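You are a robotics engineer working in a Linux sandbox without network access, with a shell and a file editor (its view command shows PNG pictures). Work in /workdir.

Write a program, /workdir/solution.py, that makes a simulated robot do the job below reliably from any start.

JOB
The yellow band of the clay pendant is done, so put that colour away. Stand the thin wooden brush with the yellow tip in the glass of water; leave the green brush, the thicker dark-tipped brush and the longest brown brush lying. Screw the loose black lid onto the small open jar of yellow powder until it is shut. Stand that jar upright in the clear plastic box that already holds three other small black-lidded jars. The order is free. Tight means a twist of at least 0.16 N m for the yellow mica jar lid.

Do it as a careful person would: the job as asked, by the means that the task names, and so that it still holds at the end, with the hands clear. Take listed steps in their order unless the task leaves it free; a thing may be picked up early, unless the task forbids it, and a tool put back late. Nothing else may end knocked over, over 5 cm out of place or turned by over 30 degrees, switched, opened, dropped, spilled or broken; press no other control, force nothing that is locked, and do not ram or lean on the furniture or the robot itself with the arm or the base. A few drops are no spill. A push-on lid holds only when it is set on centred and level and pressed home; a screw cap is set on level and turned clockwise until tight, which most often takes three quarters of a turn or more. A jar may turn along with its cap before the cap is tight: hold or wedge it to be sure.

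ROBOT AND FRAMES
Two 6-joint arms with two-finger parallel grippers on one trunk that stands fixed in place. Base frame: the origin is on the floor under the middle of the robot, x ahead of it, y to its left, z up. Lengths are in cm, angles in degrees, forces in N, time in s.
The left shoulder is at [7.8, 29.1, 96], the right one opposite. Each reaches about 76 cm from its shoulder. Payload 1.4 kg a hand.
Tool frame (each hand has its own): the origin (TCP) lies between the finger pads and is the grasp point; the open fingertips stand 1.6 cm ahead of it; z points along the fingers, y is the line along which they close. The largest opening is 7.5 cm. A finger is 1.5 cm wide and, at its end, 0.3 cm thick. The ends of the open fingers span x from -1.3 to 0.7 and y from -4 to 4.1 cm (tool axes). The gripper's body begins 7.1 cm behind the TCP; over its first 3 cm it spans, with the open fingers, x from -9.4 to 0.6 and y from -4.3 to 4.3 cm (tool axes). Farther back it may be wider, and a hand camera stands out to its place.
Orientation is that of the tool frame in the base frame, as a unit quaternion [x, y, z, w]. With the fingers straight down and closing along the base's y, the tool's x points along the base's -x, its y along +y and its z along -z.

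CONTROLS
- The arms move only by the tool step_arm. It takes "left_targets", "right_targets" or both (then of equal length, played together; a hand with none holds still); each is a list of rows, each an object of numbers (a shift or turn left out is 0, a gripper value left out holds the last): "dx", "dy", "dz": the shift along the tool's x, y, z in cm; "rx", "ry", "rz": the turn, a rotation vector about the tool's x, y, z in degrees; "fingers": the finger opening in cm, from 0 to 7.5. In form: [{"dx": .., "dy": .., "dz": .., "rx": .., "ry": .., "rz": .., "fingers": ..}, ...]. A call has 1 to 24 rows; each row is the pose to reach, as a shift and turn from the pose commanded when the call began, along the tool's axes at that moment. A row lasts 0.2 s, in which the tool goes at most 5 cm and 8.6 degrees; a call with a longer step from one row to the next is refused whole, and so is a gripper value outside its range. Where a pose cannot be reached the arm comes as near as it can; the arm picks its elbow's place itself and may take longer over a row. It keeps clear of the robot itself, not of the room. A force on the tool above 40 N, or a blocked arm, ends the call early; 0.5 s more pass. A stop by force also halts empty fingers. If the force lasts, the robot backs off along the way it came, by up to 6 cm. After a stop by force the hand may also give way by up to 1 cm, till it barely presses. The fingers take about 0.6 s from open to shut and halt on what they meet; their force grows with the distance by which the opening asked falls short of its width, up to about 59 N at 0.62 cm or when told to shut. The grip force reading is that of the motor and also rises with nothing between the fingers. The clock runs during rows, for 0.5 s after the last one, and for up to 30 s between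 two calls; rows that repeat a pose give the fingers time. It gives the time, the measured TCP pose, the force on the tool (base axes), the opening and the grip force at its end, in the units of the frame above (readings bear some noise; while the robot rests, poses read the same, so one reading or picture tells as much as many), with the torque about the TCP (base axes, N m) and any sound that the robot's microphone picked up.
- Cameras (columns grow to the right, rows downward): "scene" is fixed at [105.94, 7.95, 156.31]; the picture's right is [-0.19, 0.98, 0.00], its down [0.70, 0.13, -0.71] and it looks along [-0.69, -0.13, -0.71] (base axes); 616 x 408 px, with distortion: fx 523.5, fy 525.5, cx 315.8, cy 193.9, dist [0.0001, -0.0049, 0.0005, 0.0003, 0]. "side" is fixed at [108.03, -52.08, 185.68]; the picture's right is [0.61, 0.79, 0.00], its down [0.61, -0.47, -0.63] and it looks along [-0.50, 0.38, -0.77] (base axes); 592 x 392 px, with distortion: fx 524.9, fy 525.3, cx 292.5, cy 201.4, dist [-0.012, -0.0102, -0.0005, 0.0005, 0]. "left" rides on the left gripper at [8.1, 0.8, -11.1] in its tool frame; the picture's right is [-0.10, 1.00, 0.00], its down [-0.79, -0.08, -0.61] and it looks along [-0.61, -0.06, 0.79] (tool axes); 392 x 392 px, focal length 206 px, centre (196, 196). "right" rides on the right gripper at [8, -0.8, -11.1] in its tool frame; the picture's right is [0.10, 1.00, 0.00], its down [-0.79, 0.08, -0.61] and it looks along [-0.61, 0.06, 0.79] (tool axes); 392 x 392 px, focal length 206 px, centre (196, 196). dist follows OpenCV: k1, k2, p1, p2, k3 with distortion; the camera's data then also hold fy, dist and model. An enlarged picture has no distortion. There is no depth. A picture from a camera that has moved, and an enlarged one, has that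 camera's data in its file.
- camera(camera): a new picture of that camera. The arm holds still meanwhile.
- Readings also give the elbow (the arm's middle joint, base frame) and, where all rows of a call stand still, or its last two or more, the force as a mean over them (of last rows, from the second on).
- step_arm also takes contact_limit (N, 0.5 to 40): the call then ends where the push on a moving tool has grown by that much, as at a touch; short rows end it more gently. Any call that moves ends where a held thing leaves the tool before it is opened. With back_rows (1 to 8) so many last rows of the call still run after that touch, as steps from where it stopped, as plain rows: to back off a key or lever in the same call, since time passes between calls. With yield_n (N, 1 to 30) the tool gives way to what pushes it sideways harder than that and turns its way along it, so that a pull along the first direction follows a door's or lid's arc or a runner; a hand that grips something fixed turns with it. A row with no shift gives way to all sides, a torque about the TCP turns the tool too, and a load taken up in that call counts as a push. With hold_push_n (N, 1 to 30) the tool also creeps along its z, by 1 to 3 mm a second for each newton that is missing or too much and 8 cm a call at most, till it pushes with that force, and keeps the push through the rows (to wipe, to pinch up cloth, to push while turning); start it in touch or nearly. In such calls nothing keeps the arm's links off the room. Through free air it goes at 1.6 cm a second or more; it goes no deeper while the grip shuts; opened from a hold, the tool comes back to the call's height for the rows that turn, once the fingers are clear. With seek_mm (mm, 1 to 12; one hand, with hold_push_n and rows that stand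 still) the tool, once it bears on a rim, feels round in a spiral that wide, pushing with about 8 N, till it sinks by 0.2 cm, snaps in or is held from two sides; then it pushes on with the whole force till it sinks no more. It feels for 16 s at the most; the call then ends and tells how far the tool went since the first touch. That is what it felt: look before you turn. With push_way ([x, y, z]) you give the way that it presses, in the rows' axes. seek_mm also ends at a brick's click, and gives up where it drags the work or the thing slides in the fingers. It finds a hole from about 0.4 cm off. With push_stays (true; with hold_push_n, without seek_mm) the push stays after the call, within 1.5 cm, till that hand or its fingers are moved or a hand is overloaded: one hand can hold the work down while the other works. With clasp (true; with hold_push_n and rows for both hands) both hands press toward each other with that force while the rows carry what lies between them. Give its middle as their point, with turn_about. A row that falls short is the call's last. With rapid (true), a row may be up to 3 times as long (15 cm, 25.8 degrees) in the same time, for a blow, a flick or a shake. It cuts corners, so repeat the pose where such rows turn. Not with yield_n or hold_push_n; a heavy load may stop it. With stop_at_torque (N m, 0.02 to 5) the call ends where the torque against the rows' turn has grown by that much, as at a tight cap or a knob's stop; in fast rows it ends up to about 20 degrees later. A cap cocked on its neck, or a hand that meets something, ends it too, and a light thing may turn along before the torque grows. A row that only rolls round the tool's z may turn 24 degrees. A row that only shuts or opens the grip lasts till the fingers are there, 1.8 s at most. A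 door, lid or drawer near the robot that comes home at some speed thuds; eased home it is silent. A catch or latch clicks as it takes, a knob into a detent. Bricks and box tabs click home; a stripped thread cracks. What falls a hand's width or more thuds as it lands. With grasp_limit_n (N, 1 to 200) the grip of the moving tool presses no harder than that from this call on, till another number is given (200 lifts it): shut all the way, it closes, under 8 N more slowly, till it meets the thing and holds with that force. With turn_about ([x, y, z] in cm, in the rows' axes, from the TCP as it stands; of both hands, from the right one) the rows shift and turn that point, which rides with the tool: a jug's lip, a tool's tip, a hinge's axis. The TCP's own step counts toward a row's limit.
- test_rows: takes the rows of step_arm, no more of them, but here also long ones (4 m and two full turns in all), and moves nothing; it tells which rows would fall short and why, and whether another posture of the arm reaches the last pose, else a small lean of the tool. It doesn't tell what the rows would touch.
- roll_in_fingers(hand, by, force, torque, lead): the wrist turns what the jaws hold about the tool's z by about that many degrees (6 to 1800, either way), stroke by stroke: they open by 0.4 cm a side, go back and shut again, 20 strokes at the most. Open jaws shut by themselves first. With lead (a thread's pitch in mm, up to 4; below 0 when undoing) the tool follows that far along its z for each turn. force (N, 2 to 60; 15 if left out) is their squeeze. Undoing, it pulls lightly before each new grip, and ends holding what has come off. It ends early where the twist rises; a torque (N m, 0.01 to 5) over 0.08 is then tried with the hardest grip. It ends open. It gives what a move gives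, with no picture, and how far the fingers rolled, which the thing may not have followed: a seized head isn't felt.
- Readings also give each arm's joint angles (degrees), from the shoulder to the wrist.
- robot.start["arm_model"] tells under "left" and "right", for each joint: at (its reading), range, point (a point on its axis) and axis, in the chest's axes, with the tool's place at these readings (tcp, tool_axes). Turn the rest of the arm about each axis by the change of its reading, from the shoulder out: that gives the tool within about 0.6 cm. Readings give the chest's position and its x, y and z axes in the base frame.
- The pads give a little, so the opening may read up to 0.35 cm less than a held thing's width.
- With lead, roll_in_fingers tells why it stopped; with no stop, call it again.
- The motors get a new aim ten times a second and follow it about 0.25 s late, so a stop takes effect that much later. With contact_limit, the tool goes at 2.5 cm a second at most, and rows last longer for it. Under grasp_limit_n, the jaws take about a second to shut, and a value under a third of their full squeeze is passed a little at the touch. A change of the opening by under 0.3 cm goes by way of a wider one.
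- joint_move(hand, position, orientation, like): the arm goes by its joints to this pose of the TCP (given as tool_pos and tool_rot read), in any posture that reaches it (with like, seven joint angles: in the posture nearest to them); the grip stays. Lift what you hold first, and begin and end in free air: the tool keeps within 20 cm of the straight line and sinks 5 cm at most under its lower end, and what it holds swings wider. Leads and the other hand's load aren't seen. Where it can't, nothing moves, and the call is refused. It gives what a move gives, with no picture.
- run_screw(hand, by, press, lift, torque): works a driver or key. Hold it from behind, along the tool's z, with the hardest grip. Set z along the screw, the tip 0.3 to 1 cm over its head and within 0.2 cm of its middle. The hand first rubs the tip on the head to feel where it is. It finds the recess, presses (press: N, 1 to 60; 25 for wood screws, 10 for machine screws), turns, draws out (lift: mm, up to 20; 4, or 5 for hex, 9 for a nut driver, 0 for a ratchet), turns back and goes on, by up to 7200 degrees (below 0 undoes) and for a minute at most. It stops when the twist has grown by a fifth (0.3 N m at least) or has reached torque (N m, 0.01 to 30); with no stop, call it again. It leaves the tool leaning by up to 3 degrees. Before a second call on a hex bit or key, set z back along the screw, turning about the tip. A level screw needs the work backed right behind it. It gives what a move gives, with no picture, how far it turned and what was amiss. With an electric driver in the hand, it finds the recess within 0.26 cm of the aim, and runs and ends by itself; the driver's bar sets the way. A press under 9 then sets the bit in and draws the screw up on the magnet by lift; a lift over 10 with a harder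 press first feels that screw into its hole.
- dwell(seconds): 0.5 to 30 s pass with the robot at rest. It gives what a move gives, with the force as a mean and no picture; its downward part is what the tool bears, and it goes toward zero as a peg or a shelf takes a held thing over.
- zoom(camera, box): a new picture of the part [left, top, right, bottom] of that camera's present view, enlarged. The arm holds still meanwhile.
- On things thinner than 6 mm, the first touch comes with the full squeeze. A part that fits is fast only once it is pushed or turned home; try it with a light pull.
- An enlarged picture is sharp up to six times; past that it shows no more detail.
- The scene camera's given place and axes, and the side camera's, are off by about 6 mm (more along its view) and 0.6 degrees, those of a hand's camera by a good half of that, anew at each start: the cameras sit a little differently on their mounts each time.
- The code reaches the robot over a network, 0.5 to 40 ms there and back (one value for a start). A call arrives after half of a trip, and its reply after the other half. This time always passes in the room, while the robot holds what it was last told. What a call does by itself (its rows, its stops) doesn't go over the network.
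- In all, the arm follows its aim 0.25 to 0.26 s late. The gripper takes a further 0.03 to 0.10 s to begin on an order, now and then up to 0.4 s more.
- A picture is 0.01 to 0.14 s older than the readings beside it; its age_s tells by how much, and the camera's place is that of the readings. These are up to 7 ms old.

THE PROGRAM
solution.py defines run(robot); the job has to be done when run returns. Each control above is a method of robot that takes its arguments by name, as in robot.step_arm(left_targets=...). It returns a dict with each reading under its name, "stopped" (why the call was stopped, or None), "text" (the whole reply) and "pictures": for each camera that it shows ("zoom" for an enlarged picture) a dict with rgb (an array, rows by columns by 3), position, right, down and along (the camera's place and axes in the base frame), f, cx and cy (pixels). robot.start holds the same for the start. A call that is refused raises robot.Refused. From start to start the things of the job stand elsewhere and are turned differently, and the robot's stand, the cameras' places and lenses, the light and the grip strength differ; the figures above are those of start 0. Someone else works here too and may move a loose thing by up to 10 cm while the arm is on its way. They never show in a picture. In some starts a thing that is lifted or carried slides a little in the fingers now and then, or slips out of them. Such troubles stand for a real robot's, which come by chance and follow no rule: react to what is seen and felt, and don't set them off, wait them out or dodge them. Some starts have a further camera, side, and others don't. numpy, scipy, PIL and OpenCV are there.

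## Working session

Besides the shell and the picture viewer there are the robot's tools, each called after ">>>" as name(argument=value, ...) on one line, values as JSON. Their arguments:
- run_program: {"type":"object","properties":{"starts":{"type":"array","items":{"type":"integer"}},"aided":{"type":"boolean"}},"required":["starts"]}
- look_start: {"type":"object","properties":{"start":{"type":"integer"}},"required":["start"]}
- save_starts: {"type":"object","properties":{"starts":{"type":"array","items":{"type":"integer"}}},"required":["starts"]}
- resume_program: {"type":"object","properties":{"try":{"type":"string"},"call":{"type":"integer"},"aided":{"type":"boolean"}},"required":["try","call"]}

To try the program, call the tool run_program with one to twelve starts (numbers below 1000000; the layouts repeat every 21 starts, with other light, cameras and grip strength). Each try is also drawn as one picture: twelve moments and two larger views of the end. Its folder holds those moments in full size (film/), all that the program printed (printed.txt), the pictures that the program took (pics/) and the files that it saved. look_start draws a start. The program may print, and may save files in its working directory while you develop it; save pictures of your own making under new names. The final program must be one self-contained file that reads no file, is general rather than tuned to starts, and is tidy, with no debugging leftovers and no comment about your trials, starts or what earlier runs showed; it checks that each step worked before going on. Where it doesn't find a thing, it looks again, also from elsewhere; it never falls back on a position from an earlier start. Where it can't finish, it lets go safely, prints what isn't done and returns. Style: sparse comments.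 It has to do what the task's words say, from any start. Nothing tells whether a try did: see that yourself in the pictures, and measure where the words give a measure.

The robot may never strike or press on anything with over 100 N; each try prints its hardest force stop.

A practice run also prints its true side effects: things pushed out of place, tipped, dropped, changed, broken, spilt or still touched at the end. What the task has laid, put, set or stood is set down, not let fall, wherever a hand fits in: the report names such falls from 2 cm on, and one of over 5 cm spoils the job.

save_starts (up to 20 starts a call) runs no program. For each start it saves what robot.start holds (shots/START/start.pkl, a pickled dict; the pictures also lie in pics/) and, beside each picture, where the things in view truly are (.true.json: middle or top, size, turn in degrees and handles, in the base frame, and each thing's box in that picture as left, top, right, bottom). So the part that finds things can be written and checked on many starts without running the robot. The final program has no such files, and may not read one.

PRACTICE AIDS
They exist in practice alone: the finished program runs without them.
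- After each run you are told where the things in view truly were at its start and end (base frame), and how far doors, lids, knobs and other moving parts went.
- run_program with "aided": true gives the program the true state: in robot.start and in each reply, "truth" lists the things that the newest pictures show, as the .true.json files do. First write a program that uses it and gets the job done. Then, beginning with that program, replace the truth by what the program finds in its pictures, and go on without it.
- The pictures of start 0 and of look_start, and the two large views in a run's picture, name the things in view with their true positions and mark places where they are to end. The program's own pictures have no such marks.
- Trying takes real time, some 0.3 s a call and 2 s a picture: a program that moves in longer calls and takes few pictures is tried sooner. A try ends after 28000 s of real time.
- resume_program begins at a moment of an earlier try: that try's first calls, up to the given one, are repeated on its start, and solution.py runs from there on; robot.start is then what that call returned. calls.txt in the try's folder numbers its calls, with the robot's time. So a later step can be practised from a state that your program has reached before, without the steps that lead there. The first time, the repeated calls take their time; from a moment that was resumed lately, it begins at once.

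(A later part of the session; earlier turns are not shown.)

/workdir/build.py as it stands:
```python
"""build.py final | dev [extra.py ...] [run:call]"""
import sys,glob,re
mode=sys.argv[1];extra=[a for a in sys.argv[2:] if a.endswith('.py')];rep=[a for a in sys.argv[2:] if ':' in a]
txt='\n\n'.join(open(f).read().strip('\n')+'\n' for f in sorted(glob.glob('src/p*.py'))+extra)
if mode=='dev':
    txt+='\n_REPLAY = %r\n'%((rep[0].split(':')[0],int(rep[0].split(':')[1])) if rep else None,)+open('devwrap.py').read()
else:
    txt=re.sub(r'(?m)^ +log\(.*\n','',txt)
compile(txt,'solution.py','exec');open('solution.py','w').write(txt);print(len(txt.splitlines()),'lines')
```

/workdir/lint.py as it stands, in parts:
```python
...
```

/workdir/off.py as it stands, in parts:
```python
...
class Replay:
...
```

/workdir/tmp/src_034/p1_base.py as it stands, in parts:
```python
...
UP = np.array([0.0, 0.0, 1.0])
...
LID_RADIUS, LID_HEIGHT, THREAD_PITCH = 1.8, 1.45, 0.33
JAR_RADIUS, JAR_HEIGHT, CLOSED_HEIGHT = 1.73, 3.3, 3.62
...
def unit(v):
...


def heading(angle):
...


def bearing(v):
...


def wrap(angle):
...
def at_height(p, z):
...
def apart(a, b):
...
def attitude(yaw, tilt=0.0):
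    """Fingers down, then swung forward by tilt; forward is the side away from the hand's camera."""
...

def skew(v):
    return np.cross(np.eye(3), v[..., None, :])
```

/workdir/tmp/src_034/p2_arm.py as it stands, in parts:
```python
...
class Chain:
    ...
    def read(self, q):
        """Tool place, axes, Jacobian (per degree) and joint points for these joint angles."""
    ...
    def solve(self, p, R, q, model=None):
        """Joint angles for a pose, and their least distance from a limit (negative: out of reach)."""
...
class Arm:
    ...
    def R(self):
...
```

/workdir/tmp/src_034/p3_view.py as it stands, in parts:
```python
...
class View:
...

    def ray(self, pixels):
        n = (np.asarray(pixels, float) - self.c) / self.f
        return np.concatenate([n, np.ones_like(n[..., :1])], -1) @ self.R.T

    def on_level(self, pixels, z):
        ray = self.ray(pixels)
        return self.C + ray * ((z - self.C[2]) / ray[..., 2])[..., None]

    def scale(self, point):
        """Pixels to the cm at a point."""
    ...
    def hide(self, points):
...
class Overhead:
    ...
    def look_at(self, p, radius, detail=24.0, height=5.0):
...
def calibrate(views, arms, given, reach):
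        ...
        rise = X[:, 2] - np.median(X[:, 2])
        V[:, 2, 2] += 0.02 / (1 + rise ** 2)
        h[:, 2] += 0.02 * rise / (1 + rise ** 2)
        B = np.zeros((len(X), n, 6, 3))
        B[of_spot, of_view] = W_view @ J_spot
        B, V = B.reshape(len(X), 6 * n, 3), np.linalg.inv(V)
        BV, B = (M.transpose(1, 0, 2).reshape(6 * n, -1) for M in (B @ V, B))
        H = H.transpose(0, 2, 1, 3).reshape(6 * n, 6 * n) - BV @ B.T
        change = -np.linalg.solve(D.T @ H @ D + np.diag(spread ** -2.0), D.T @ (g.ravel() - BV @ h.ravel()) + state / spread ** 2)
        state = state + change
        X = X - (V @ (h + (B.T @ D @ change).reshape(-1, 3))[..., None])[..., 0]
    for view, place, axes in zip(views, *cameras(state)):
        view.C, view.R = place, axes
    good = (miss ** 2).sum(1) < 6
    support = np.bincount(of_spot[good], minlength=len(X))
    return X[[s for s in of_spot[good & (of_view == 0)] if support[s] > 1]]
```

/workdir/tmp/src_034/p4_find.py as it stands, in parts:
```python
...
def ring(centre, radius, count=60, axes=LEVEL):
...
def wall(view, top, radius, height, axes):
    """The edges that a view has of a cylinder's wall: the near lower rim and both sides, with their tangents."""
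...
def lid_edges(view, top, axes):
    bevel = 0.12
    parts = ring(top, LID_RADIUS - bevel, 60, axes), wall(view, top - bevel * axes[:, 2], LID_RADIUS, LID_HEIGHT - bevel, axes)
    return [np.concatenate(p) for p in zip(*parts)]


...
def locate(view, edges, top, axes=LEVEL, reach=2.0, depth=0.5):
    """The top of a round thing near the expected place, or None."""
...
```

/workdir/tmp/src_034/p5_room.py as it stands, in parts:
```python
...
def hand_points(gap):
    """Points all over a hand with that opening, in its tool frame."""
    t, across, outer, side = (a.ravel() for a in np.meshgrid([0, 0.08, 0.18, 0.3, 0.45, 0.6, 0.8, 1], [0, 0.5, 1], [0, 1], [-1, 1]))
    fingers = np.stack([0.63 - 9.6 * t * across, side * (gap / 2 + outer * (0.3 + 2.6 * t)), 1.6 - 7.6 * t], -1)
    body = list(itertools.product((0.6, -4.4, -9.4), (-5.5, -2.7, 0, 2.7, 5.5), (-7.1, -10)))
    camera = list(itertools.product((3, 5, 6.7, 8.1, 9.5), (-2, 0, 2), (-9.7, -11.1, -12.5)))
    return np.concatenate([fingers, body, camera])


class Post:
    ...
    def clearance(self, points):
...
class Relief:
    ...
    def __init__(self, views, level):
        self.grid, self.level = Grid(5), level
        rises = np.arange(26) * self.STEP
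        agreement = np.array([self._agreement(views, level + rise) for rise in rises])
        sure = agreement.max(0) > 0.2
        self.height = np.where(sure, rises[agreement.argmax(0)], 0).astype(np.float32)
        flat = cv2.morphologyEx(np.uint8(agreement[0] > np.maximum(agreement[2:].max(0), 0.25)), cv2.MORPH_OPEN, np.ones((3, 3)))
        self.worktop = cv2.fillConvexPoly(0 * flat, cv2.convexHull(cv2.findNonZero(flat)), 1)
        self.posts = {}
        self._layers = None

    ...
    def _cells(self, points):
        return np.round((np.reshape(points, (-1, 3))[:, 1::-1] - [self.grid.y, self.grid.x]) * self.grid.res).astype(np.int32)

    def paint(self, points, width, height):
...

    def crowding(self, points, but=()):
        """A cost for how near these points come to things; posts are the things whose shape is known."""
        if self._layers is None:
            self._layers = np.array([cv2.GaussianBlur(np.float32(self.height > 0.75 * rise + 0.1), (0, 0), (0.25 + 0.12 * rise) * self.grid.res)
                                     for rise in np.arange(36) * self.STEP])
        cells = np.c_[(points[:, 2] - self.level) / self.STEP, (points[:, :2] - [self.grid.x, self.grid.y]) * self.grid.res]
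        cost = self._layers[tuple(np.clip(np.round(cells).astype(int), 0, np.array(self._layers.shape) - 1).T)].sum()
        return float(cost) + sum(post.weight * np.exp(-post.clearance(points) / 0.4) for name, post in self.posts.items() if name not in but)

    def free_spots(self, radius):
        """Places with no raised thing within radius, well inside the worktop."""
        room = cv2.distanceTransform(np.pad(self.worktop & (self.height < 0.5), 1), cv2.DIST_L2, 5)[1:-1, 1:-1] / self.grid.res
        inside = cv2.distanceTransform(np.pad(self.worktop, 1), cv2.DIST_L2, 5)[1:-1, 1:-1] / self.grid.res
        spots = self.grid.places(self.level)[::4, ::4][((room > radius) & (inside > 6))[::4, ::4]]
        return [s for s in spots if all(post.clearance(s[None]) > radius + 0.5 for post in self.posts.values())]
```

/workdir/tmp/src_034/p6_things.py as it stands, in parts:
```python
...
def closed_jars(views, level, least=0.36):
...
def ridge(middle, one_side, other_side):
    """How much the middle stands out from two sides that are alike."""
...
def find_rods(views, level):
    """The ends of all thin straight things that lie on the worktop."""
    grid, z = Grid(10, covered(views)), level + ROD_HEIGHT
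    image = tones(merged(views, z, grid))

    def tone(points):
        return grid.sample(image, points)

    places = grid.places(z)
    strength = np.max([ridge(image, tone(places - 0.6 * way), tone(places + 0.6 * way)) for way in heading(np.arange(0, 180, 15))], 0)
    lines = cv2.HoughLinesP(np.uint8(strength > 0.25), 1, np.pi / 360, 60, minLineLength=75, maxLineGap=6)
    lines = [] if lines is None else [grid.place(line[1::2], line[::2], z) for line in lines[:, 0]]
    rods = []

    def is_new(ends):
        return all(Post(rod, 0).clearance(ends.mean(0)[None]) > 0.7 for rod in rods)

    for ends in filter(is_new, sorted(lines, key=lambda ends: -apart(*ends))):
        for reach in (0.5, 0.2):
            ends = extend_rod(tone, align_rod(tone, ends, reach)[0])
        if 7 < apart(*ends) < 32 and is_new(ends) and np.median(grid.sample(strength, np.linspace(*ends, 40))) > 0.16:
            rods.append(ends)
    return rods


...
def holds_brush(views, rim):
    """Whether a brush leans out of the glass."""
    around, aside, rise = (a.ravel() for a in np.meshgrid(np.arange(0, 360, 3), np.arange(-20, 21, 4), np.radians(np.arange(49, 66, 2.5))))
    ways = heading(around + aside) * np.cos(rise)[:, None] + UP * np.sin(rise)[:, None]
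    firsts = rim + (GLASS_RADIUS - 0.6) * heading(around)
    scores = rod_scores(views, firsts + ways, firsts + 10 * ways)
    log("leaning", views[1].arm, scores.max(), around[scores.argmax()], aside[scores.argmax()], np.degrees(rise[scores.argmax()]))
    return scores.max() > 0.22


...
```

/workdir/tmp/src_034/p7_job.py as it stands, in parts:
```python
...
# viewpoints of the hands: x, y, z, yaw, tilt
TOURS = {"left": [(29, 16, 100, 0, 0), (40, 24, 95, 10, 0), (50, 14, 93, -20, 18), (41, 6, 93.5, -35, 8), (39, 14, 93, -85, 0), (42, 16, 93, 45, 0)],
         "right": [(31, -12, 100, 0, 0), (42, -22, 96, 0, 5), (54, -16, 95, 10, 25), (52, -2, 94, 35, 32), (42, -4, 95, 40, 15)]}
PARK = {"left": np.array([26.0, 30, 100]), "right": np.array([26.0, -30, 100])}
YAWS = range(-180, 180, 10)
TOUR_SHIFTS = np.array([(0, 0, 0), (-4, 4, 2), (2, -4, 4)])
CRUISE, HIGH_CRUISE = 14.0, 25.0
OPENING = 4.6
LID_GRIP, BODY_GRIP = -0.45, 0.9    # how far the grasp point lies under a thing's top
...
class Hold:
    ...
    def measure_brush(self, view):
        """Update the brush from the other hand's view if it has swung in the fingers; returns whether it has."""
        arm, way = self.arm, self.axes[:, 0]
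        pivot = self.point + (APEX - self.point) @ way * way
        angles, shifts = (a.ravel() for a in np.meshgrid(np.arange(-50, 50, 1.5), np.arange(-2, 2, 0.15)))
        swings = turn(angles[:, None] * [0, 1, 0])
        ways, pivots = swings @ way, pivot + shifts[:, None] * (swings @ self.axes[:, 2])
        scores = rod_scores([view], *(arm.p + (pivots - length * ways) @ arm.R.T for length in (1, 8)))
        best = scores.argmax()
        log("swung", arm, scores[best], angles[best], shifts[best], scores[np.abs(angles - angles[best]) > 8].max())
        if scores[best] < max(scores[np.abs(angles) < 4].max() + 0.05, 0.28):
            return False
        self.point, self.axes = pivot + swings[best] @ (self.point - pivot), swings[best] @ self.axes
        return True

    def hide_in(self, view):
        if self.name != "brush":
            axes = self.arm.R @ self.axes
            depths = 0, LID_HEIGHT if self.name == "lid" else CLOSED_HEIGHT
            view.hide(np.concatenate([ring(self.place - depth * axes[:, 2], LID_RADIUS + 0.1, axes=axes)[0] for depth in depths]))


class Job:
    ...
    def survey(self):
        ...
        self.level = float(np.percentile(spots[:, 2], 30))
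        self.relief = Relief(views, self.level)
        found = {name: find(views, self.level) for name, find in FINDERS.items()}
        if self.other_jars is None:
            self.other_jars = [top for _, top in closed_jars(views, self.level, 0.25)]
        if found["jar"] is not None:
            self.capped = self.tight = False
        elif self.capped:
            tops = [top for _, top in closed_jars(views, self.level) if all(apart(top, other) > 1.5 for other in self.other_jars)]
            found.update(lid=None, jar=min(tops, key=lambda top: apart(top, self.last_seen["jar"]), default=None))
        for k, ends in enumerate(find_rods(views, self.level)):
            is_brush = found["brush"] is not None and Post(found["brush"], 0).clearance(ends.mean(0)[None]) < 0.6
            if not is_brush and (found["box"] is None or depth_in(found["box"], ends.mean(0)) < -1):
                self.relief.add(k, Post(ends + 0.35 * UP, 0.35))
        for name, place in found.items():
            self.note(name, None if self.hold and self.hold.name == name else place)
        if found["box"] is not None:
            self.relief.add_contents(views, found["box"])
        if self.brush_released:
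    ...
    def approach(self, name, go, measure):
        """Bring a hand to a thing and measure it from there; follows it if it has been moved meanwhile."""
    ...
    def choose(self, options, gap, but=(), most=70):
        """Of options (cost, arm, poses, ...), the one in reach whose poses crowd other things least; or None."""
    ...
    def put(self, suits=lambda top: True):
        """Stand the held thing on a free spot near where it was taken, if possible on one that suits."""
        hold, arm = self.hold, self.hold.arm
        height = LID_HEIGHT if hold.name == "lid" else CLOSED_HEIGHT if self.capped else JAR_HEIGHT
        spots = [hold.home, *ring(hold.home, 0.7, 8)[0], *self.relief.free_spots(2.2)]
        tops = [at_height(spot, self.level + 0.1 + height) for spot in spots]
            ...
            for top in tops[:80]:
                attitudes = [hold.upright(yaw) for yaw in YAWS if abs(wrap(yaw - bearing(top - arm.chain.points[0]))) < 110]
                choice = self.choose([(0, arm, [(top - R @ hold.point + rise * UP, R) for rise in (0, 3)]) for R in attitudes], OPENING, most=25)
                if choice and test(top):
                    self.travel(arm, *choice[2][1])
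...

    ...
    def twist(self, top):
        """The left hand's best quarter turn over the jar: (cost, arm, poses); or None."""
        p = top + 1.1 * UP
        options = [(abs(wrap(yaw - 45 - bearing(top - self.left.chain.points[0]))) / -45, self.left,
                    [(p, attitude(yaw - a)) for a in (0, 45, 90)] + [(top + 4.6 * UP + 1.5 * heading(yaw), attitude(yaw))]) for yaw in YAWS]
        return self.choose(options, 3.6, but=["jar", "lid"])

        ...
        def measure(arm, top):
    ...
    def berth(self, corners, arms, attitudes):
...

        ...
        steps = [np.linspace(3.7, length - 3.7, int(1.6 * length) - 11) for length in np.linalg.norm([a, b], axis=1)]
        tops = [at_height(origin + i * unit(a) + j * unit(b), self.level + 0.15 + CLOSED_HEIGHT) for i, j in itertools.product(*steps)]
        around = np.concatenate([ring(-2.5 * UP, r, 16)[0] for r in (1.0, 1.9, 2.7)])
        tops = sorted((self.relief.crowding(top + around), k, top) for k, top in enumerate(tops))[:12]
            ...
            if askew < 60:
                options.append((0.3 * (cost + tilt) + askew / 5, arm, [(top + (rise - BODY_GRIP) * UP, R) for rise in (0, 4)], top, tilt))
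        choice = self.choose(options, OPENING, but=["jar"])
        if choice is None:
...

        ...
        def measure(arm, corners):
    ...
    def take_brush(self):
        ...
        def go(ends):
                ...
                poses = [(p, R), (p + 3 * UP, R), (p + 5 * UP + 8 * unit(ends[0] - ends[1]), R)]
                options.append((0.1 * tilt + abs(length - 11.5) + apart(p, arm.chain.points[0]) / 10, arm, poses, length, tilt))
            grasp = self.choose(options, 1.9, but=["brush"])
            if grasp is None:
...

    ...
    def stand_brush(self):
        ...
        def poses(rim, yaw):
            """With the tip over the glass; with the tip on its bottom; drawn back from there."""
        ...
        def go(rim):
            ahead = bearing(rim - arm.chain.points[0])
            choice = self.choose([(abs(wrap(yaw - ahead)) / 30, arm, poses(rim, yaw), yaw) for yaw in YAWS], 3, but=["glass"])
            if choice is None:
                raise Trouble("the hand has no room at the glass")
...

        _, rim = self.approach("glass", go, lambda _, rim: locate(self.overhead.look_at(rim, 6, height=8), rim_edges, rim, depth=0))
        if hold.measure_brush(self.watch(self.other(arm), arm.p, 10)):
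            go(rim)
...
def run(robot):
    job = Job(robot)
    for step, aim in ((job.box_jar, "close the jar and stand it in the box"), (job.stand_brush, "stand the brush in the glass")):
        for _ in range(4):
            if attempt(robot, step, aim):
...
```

```bash
cd /workdir && cat > tmp/tidy.py <<'EOF'
def sub(f,a,b):
    s=open('src/'+f).read(); assert s.count(a)==1,(f,a,s.count(a)); open('src/'+f,'w').write(s.replace(a,b))
sub('p3_view.py','''    def ray(self, pixels):
        n = (np.asarray(pixels, float) - self.c) / self.f
        return np.concatenate([n, np.ones_like(n[..., :1])], -1) @ self.R.T

    def on_level(self, pixels, z):
        ray = self.ray(pixels)
        return self.C + ray * ((z - self.C[2]) / ray[..., 2])[..., None]

''','')
sub('p3_view.py','''        change = -np.linalg.solve(D.T @ H @ D + np.diag(spread ** -2.0), D.T @ (g.ravel() - BV @ h.ravel()) + state / spread ** 2)
''','''        slope = D.T @ (g.ravel() - BV @ h.ravel()) + state / spread ** 2
        change = -np.linalg.solve(D.T @ H @ D + np.diag(spread ** -2.0), slope)
''')
sub('p4_find.py','''    parts = ring(top, LID_RADIUS - bevel, 60, axes), wall(view, top - bevel * axes[:, 2], LID_RADIUS, LID_HEIGHT - bevel, axes)
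''','''    parts = (ring(top, LID_RADIUS - bevel, 60, axes),
             wall(view, top - bevel * axes[:, 2], LID_RADIUS, LID_HEIGHT - bevel, axes))
''')
sub('p5_room.py','''    t, across, outer, side = (a.ravel() for a in np.meshgrid([0, 0.08, 0.18, 0.3, 0.45, 0.6, 0.8, 1], [0, 0.5, 1], [0, 1], [-1, 1]))
''','''    t, across, outer, side = combinations([0, 0.08, 0.18, 0.3, 0.45, 0.6, 0.8, 1], [0, 0.5, 1], [0, 1], [-1, 1])
''')
sub('p1_base.py','''def skew(v):''','''def combinations(*values):
    return [a.ravel() for a in np.meshgrid(*values)]


def skew(v):''')
sub('p5_room.py','''        flat = cv2.morphologyEx(np.uint8(agreement[0] > np.maximum(agreement[2:].max(0), 0.25)), cv2.MORPH_OPEN, np.ones((3, 3)))
''','''        flat = np.uint8(agreement[0] > np.maximum(agreement[2:].max(0), 0.25))
        flat = cv2.morphologyEx(flat, cv2.MORPH_OPEN, np.ones((3, 3)))
''')
sub('p5_room.py','''        return np.round((np.reshape(points, (-1, 3))[:, 1::-1] - [self.grid.y, self.grid.x]) * self.grid.res).astype(np.int32)
''','''        offsets = np.reshape(points, (-1, 3))[:, 1::-1] - [self.grid.y, self.grid.x]
        return np.round(offsets * self.grid.res).astype(np.int32)
''')
sub('p5_room.py','''            self._layers = np.array([cv2.GaussianBlur(np.float32(self.height > 0.75 * rise + 0.1), (0, 0), (0.25 + 0.12 * rise) * self.grid.res)
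                                     for rise in np.arange(36) * self.STEP])
''','''            self._layers = np.array([self._layer(rise) for rise in np.arange(36) * self.STEP])
''')
sub('p5_room.py','''    def crowding(self, points, but=()):''','''    def _layer(self, rise):
        return cv2.GaussianBlur(np.float32(self.height > 0.75 * rise + 0.1), (0, 0), (0.25 + 0.12 * rise) * self.grid.res)

    def crowding(self, points, but=()):''')
sub('p5_room.py','''        return float(cost) + sum(post.weight * np.exp(-post.clearance(points) / 0.4) for name, post in self.posts.items() if name not in but)
''','''        posts = [post for name, post in self.posts.items() if name not in but]
        return float(cost) + sum(post.weight * np.exp(-post.clearance(points) / 0.4) for post in posts)
''')
sub('p5_room.py','''        room = cv2.distanceTransform(np.pad(self.worktop & (self.height < 0.5), 1), cv2.DIST_L2, 5)[1:-1, 1:-1] / self.grid.res
        inside = cv2.distanceTransform(np.pad(self.worktop, 1), cv2.DIST_L2, 5)[1:-1, 1:-1] / self.grid.res
''','''        room, inside = (cv2.distanceTransform(np.pad(area, 1), cv2.DIST_L2, 5)[1:-1, 1:-1] / self.grid.res
                        for area in (self.worktop & (self.height < 0.5), self.worktop))
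''')
sub('p6_things.py','''    strength = np.max([ridge(image, tone(places - 0.6 * way), tone(places + 0.6 * way)) for way in heading(np.arange(0, 180, 15))], 0)
''','''    strength = np.max([ridge(image, tone(places - 0.6 * way), tone(places + 0.6 * way))
                       for way in heading(np.arange(0, 180, 15))], 0)
''')
sub('p6_things.py','''(a.ravel() for a in np.meshgrid(np.arange(0, 360, 3), np.arange(-20, 21, 4), np.radians(np.arange(49, 66, 2.5))))''','''combinations(np.arange(0, 360, 3), np.arange(-20, 21, 4), np.radians(np.arange(49, 66, 2.5)))''')
sub('p7_job.py','''(a.ravel() for a in np.meshgrid(np.arange(-50, 50, 1.5), np.arange(-2, 2, 0.15)))''','''combinations(np.arange(-50, 50, 1.5), np.arange(-2, 2, 0.15))''')
sub('p7_job.py','''TOURS = {"left": [(29, 16, 100, 0, 0), (40, 24, 95, 10, 0), (50, 14, 93, -20, 18), (41, 6, 93.5, -35, 8), (39, 14, 93, -85, 0), (42, 16, 93, 45, 0)],
         "right": [(31, -12, 100, 0, 0), (42, -22, 96, 0, 5), (54, -16, 95, 10, 25), (52, -2, 94, 35, 32), (42, -4, 95, 40, 15)]}
''','''TOURS = {"left": [(29, 16, 100, 0, 0), (40, 24, 95, 10, 0), (50, 14, 93, -20, 18),
                  (41, 6, 93.5, -35, 8), (39, 14, 93, -85, 0), (42, 16, 93, 45, 0)],
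         "right": [(31, -12, 100, 0, 0), (42, -22, 96, 0, 5), (54, -16, 95, 10, 25),
                   (52, -2, 94, 35, 32), (42, -4, 95, 40, 15)]}
''')
sub('p7_job.py','''            view.hide(np.concatenate([ring(self.place - depth * axes[:, 2], LID_RADIUS + 0.1, axes=axes)[0] for depth in depths]))
''','''            rims = [ring(self.place - depth * axes[:, 2], LID_RADIUS + 0.1, axes=axes)[0] for depth in depths]
            view.hide(np.concatenate(rims))
''')
sub('p7_job.py','''            tops = [top for _, top in closed_jars(views, self.level) if all(apart(top, other) > 1.5 for other in self.other_jars)]
''','''            tops = [top for _, top in closed_jars(views, self.level)
                    if all(apart(top, other) > 1.5 for other in self.other_jars)]
''')
sub('p7_job.py','''                choice = self.choose([(0, arm, [(top - R @ hold.point + rise * UP, R) for rise in (0, 3)]) for R in attitudes], OPENING, most=25)
''','''                options = [(0, arm, [(top - R @ hold.point + rise * UP, R) for rise in (0, 3)]) for R in attitudes]
                choice = self.choose(options, OPENING, most=25)
''')
sub('p7_job.py','''        p = top + 1.1 * UP
        options = [(abs(wrap(yaw - 45 - bearing(top - self.left.chain.points[0]))) / -45, self.left,
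                    [(p, attitude(yaw - a)) for a in (0, 45, 90)] + [(top + 4.6 * UP + 1.5 * heading(yaw), attitude(yaw))]) for yaw in YAWS]
''','''        ahead, options = bearing(top - self.left.chain.points[0]), []
        for yaw in YAWS:
            turning = [(top + 1.1 * UP, attitude(yaw - a)) for a in (0, 45, 90)]
            hover = top + 4.6 * UP + 1.5 * heading(yaw), attitude(yaw)
            options.append((abs(wrap(yaw - 45 - ahead)) / -45, self.left, turning + [hover]))
''')
sub('p7_job.py','''        tops = [at_height(origin + i * unit(a) + j * unit(b), self.level + 0.15 + CLOSED_HEIGHT) for i, j in itertools.product(*steps)]
''','''        height = self.level + 0.15 + CLOSED_HEIGHT
        tops = [at_height(origin + i * unit(a) + j * unit(b), height) for i, j in itertools.product(*steps)]
''')
sub('p7_job.py','''                options.append((0.3 * (cost + tilt) + askew / 5, arm, [(top + (rise - BODY_GRIP) * UP, R) for rise in (0, 4)], top, tilt))
''','''                poses = [(top + (rise - BODY_GRIP) * UP, R) for rise in (0, 4)]
                options.append((0.3 * (cost + tilt) + askew / 5, arm, poses, top, tilt))
''')
sub('p7_job.py','''                options.append((0.1 * tilt + abs(length - 11.5) + apart(p, arm.chain.points[0]) / 10, arm, poses, length, tilt))
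''','''                cost = 0.1 * tilt + abs(length - 11.5) + apart(p, arm.chain.points[0]) / 10
                options.append((cost, arm, poses, length, tilt))
''')
sub('p7_job.py','''            choice = self.choose([(abs(wrap(yaw - ahead)) / 30, arm, poses(rim, yaw), yaw) for yaw in YAWS], 3, but=["glass"])
''','''            options = [(abs(wrap(yaw - ahead)) / 30, arm, poses(rim, yaw), yaw) for yaw in YAWS]
            choice = self.choose(options, 3, but=["glass"])
''')
sub('p7_job.py','''        _, rim = self.approach("glass", go, lambda _, rim: locate(self.overhead.look_at(rim, 6, height=8), rim_edges, rim, depth=0))
''','''        def measure(_, rim):
            return locate(self.overhead.look_at(rim, 6, height=8), rim_edges, rim, depth=0)

        _, rim = self.approach("glass", go, measure)
''')
sub('p7_job.py','''    for step, aim in ((job.box_jar, "close the jar and stand it in the box"), (job.stand_brush, "stand the brush in the glass")):
''','''    steps = {"close the jar and stand it in the box": job.box_jar, "stand the brush in the glass": job.stand_brush}
    for aim, step in steps.items():
''')
EOF
python3 tmp/tidy.py && python3 build.py final && python3 lint.py && cat off.py | head -60
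```

```text
1692 lines
unused local rim_edges {'view'}
longest [124, 124, 124, 124, 124, 125, 125, 125] over 130: 0
"""offline helpers: load(run, extra files) -> namespace with the real code and a replaying robot"""
import glob,pickle,sys,numpy as np
np.set_printoptions(suppress=True,linewidth=220,precision=2)
class End(Exception): pass
class Replay:
    class Refused(Exception): pass
    def __init__(s,run):
        d=pickle.load(open(f'/workdir/runs/{run}/rec.pkl','rb'));s.start=d['start'];s.old=d['calls'];s.calls=[]
    def __getattr__(s,name):
        def call(**kw):
            if len(s.calls)>=len(s.old): raise End()
            n,k,r=s.old[len(s.calls)]
            if n!=name: raise End(f'diverges at {len(s.calls)+1}: {n} vs {name}')
            s.calls.append((n,k,r))
            if isinstance(r,tuple): raise s.Refused(*r)
            return r
        return call
def code(*extra):
    g={}
    for f in sorted(glob.glob('/workdir/src/p*.py'))+list(extra): exec(compile(open(f).read(),f,'exec'),g)
    return g
def trace(run,*extra,moves=None):
    """replay a run with the present code; returns namespace g and all hand views"""
    if extra==('own',):
        g={};exec(compile(open(f'/workdir/runs/{run}/solution.py').read().split('\n_REPLAY =')[0],'own','exec'),g)
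    else: g=code(*extra)
    rb=Replay(run);g['REC']=rb;got=[];Arm=g['Arm'];old=Arm.look;oc=Arm.command
    def look(self,box=None):
        v=old(self,box);v.gap=self.gap;v.n=len(rb.calls);got.append(v);return v
    def command(self,aims,*a,**k):
        q0=self.q.copy();r=oc(self,aims,*a,**k)
        if moves and len(rb.calls)>=moves: print('   ',len(rb.calls),len(aims),'moved',self.q-q0,'aim-q',self.aim-self.q,'p',self.p)
        return r
    Arm.look=look;Arm.command=command
    try: g['run'](rb)
    except End as e: print('END',e)
    return g,got
def draw(v,*sets,k=2):
    import cv2
    im=cv2.resize(v.rgb,None,fx=k,fy=k)
    for P,c in zip(sets,[(255,0,0),(0,255,0),(0,255,255),(255,0,255),(255,255,0)]*5):
        for u in v.pixel(np.array(P,float).reshape(-1,3)): cv2.circle(im,tuple(int(round(x)) for x in np.clip((u+.5)*k-.5,-1e4,1e4)),1,c,-1)
    return im
```

```bash
cd /workdir && cat > same.py <<'EOF'
import sys,numpy as np
from off import Replay,End
g={};exec(compile(open('solution.py').read(),'solution.py','exec'),g)
for run in sys.argv[1:]:
    rb=Replay(run)
    try: g['run'](rb)
    except End as e: print('END',e)
    worst=0
    for (n,k,_),(n0,k0,_) in zip(rb.calls,rb.old):
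        for key in k:
            if key.endswith('targets'):
                if len(k[key])!=len(k0[key]): worst=99;continue
                worst=max(worst,max(abs(a[x]-b[x]) for a,b in zip(k[key],k0[key]) for x in a))
            elif k[key]!=k0[key]: worst=max(worst,50)
    print(run,len(rb.calls),len(rb.old),'worst difference',worst)
EOF
ls runs | grep 034; time python3 same.py 034_start15015 034_start522222
```

```text
034_start118650
034_start15015
034_start205311
034_start26883
034_start299997
034_start371234
034_start39417
034_start458763
034_start522222
034_start699300
034_start71002
034_start808080
034_start15015 258 258 worst difference 0
034_start522222 232 232 worst difference 0
real	1m41.771s
user	1m47.859s
sys	0m4.510s
```

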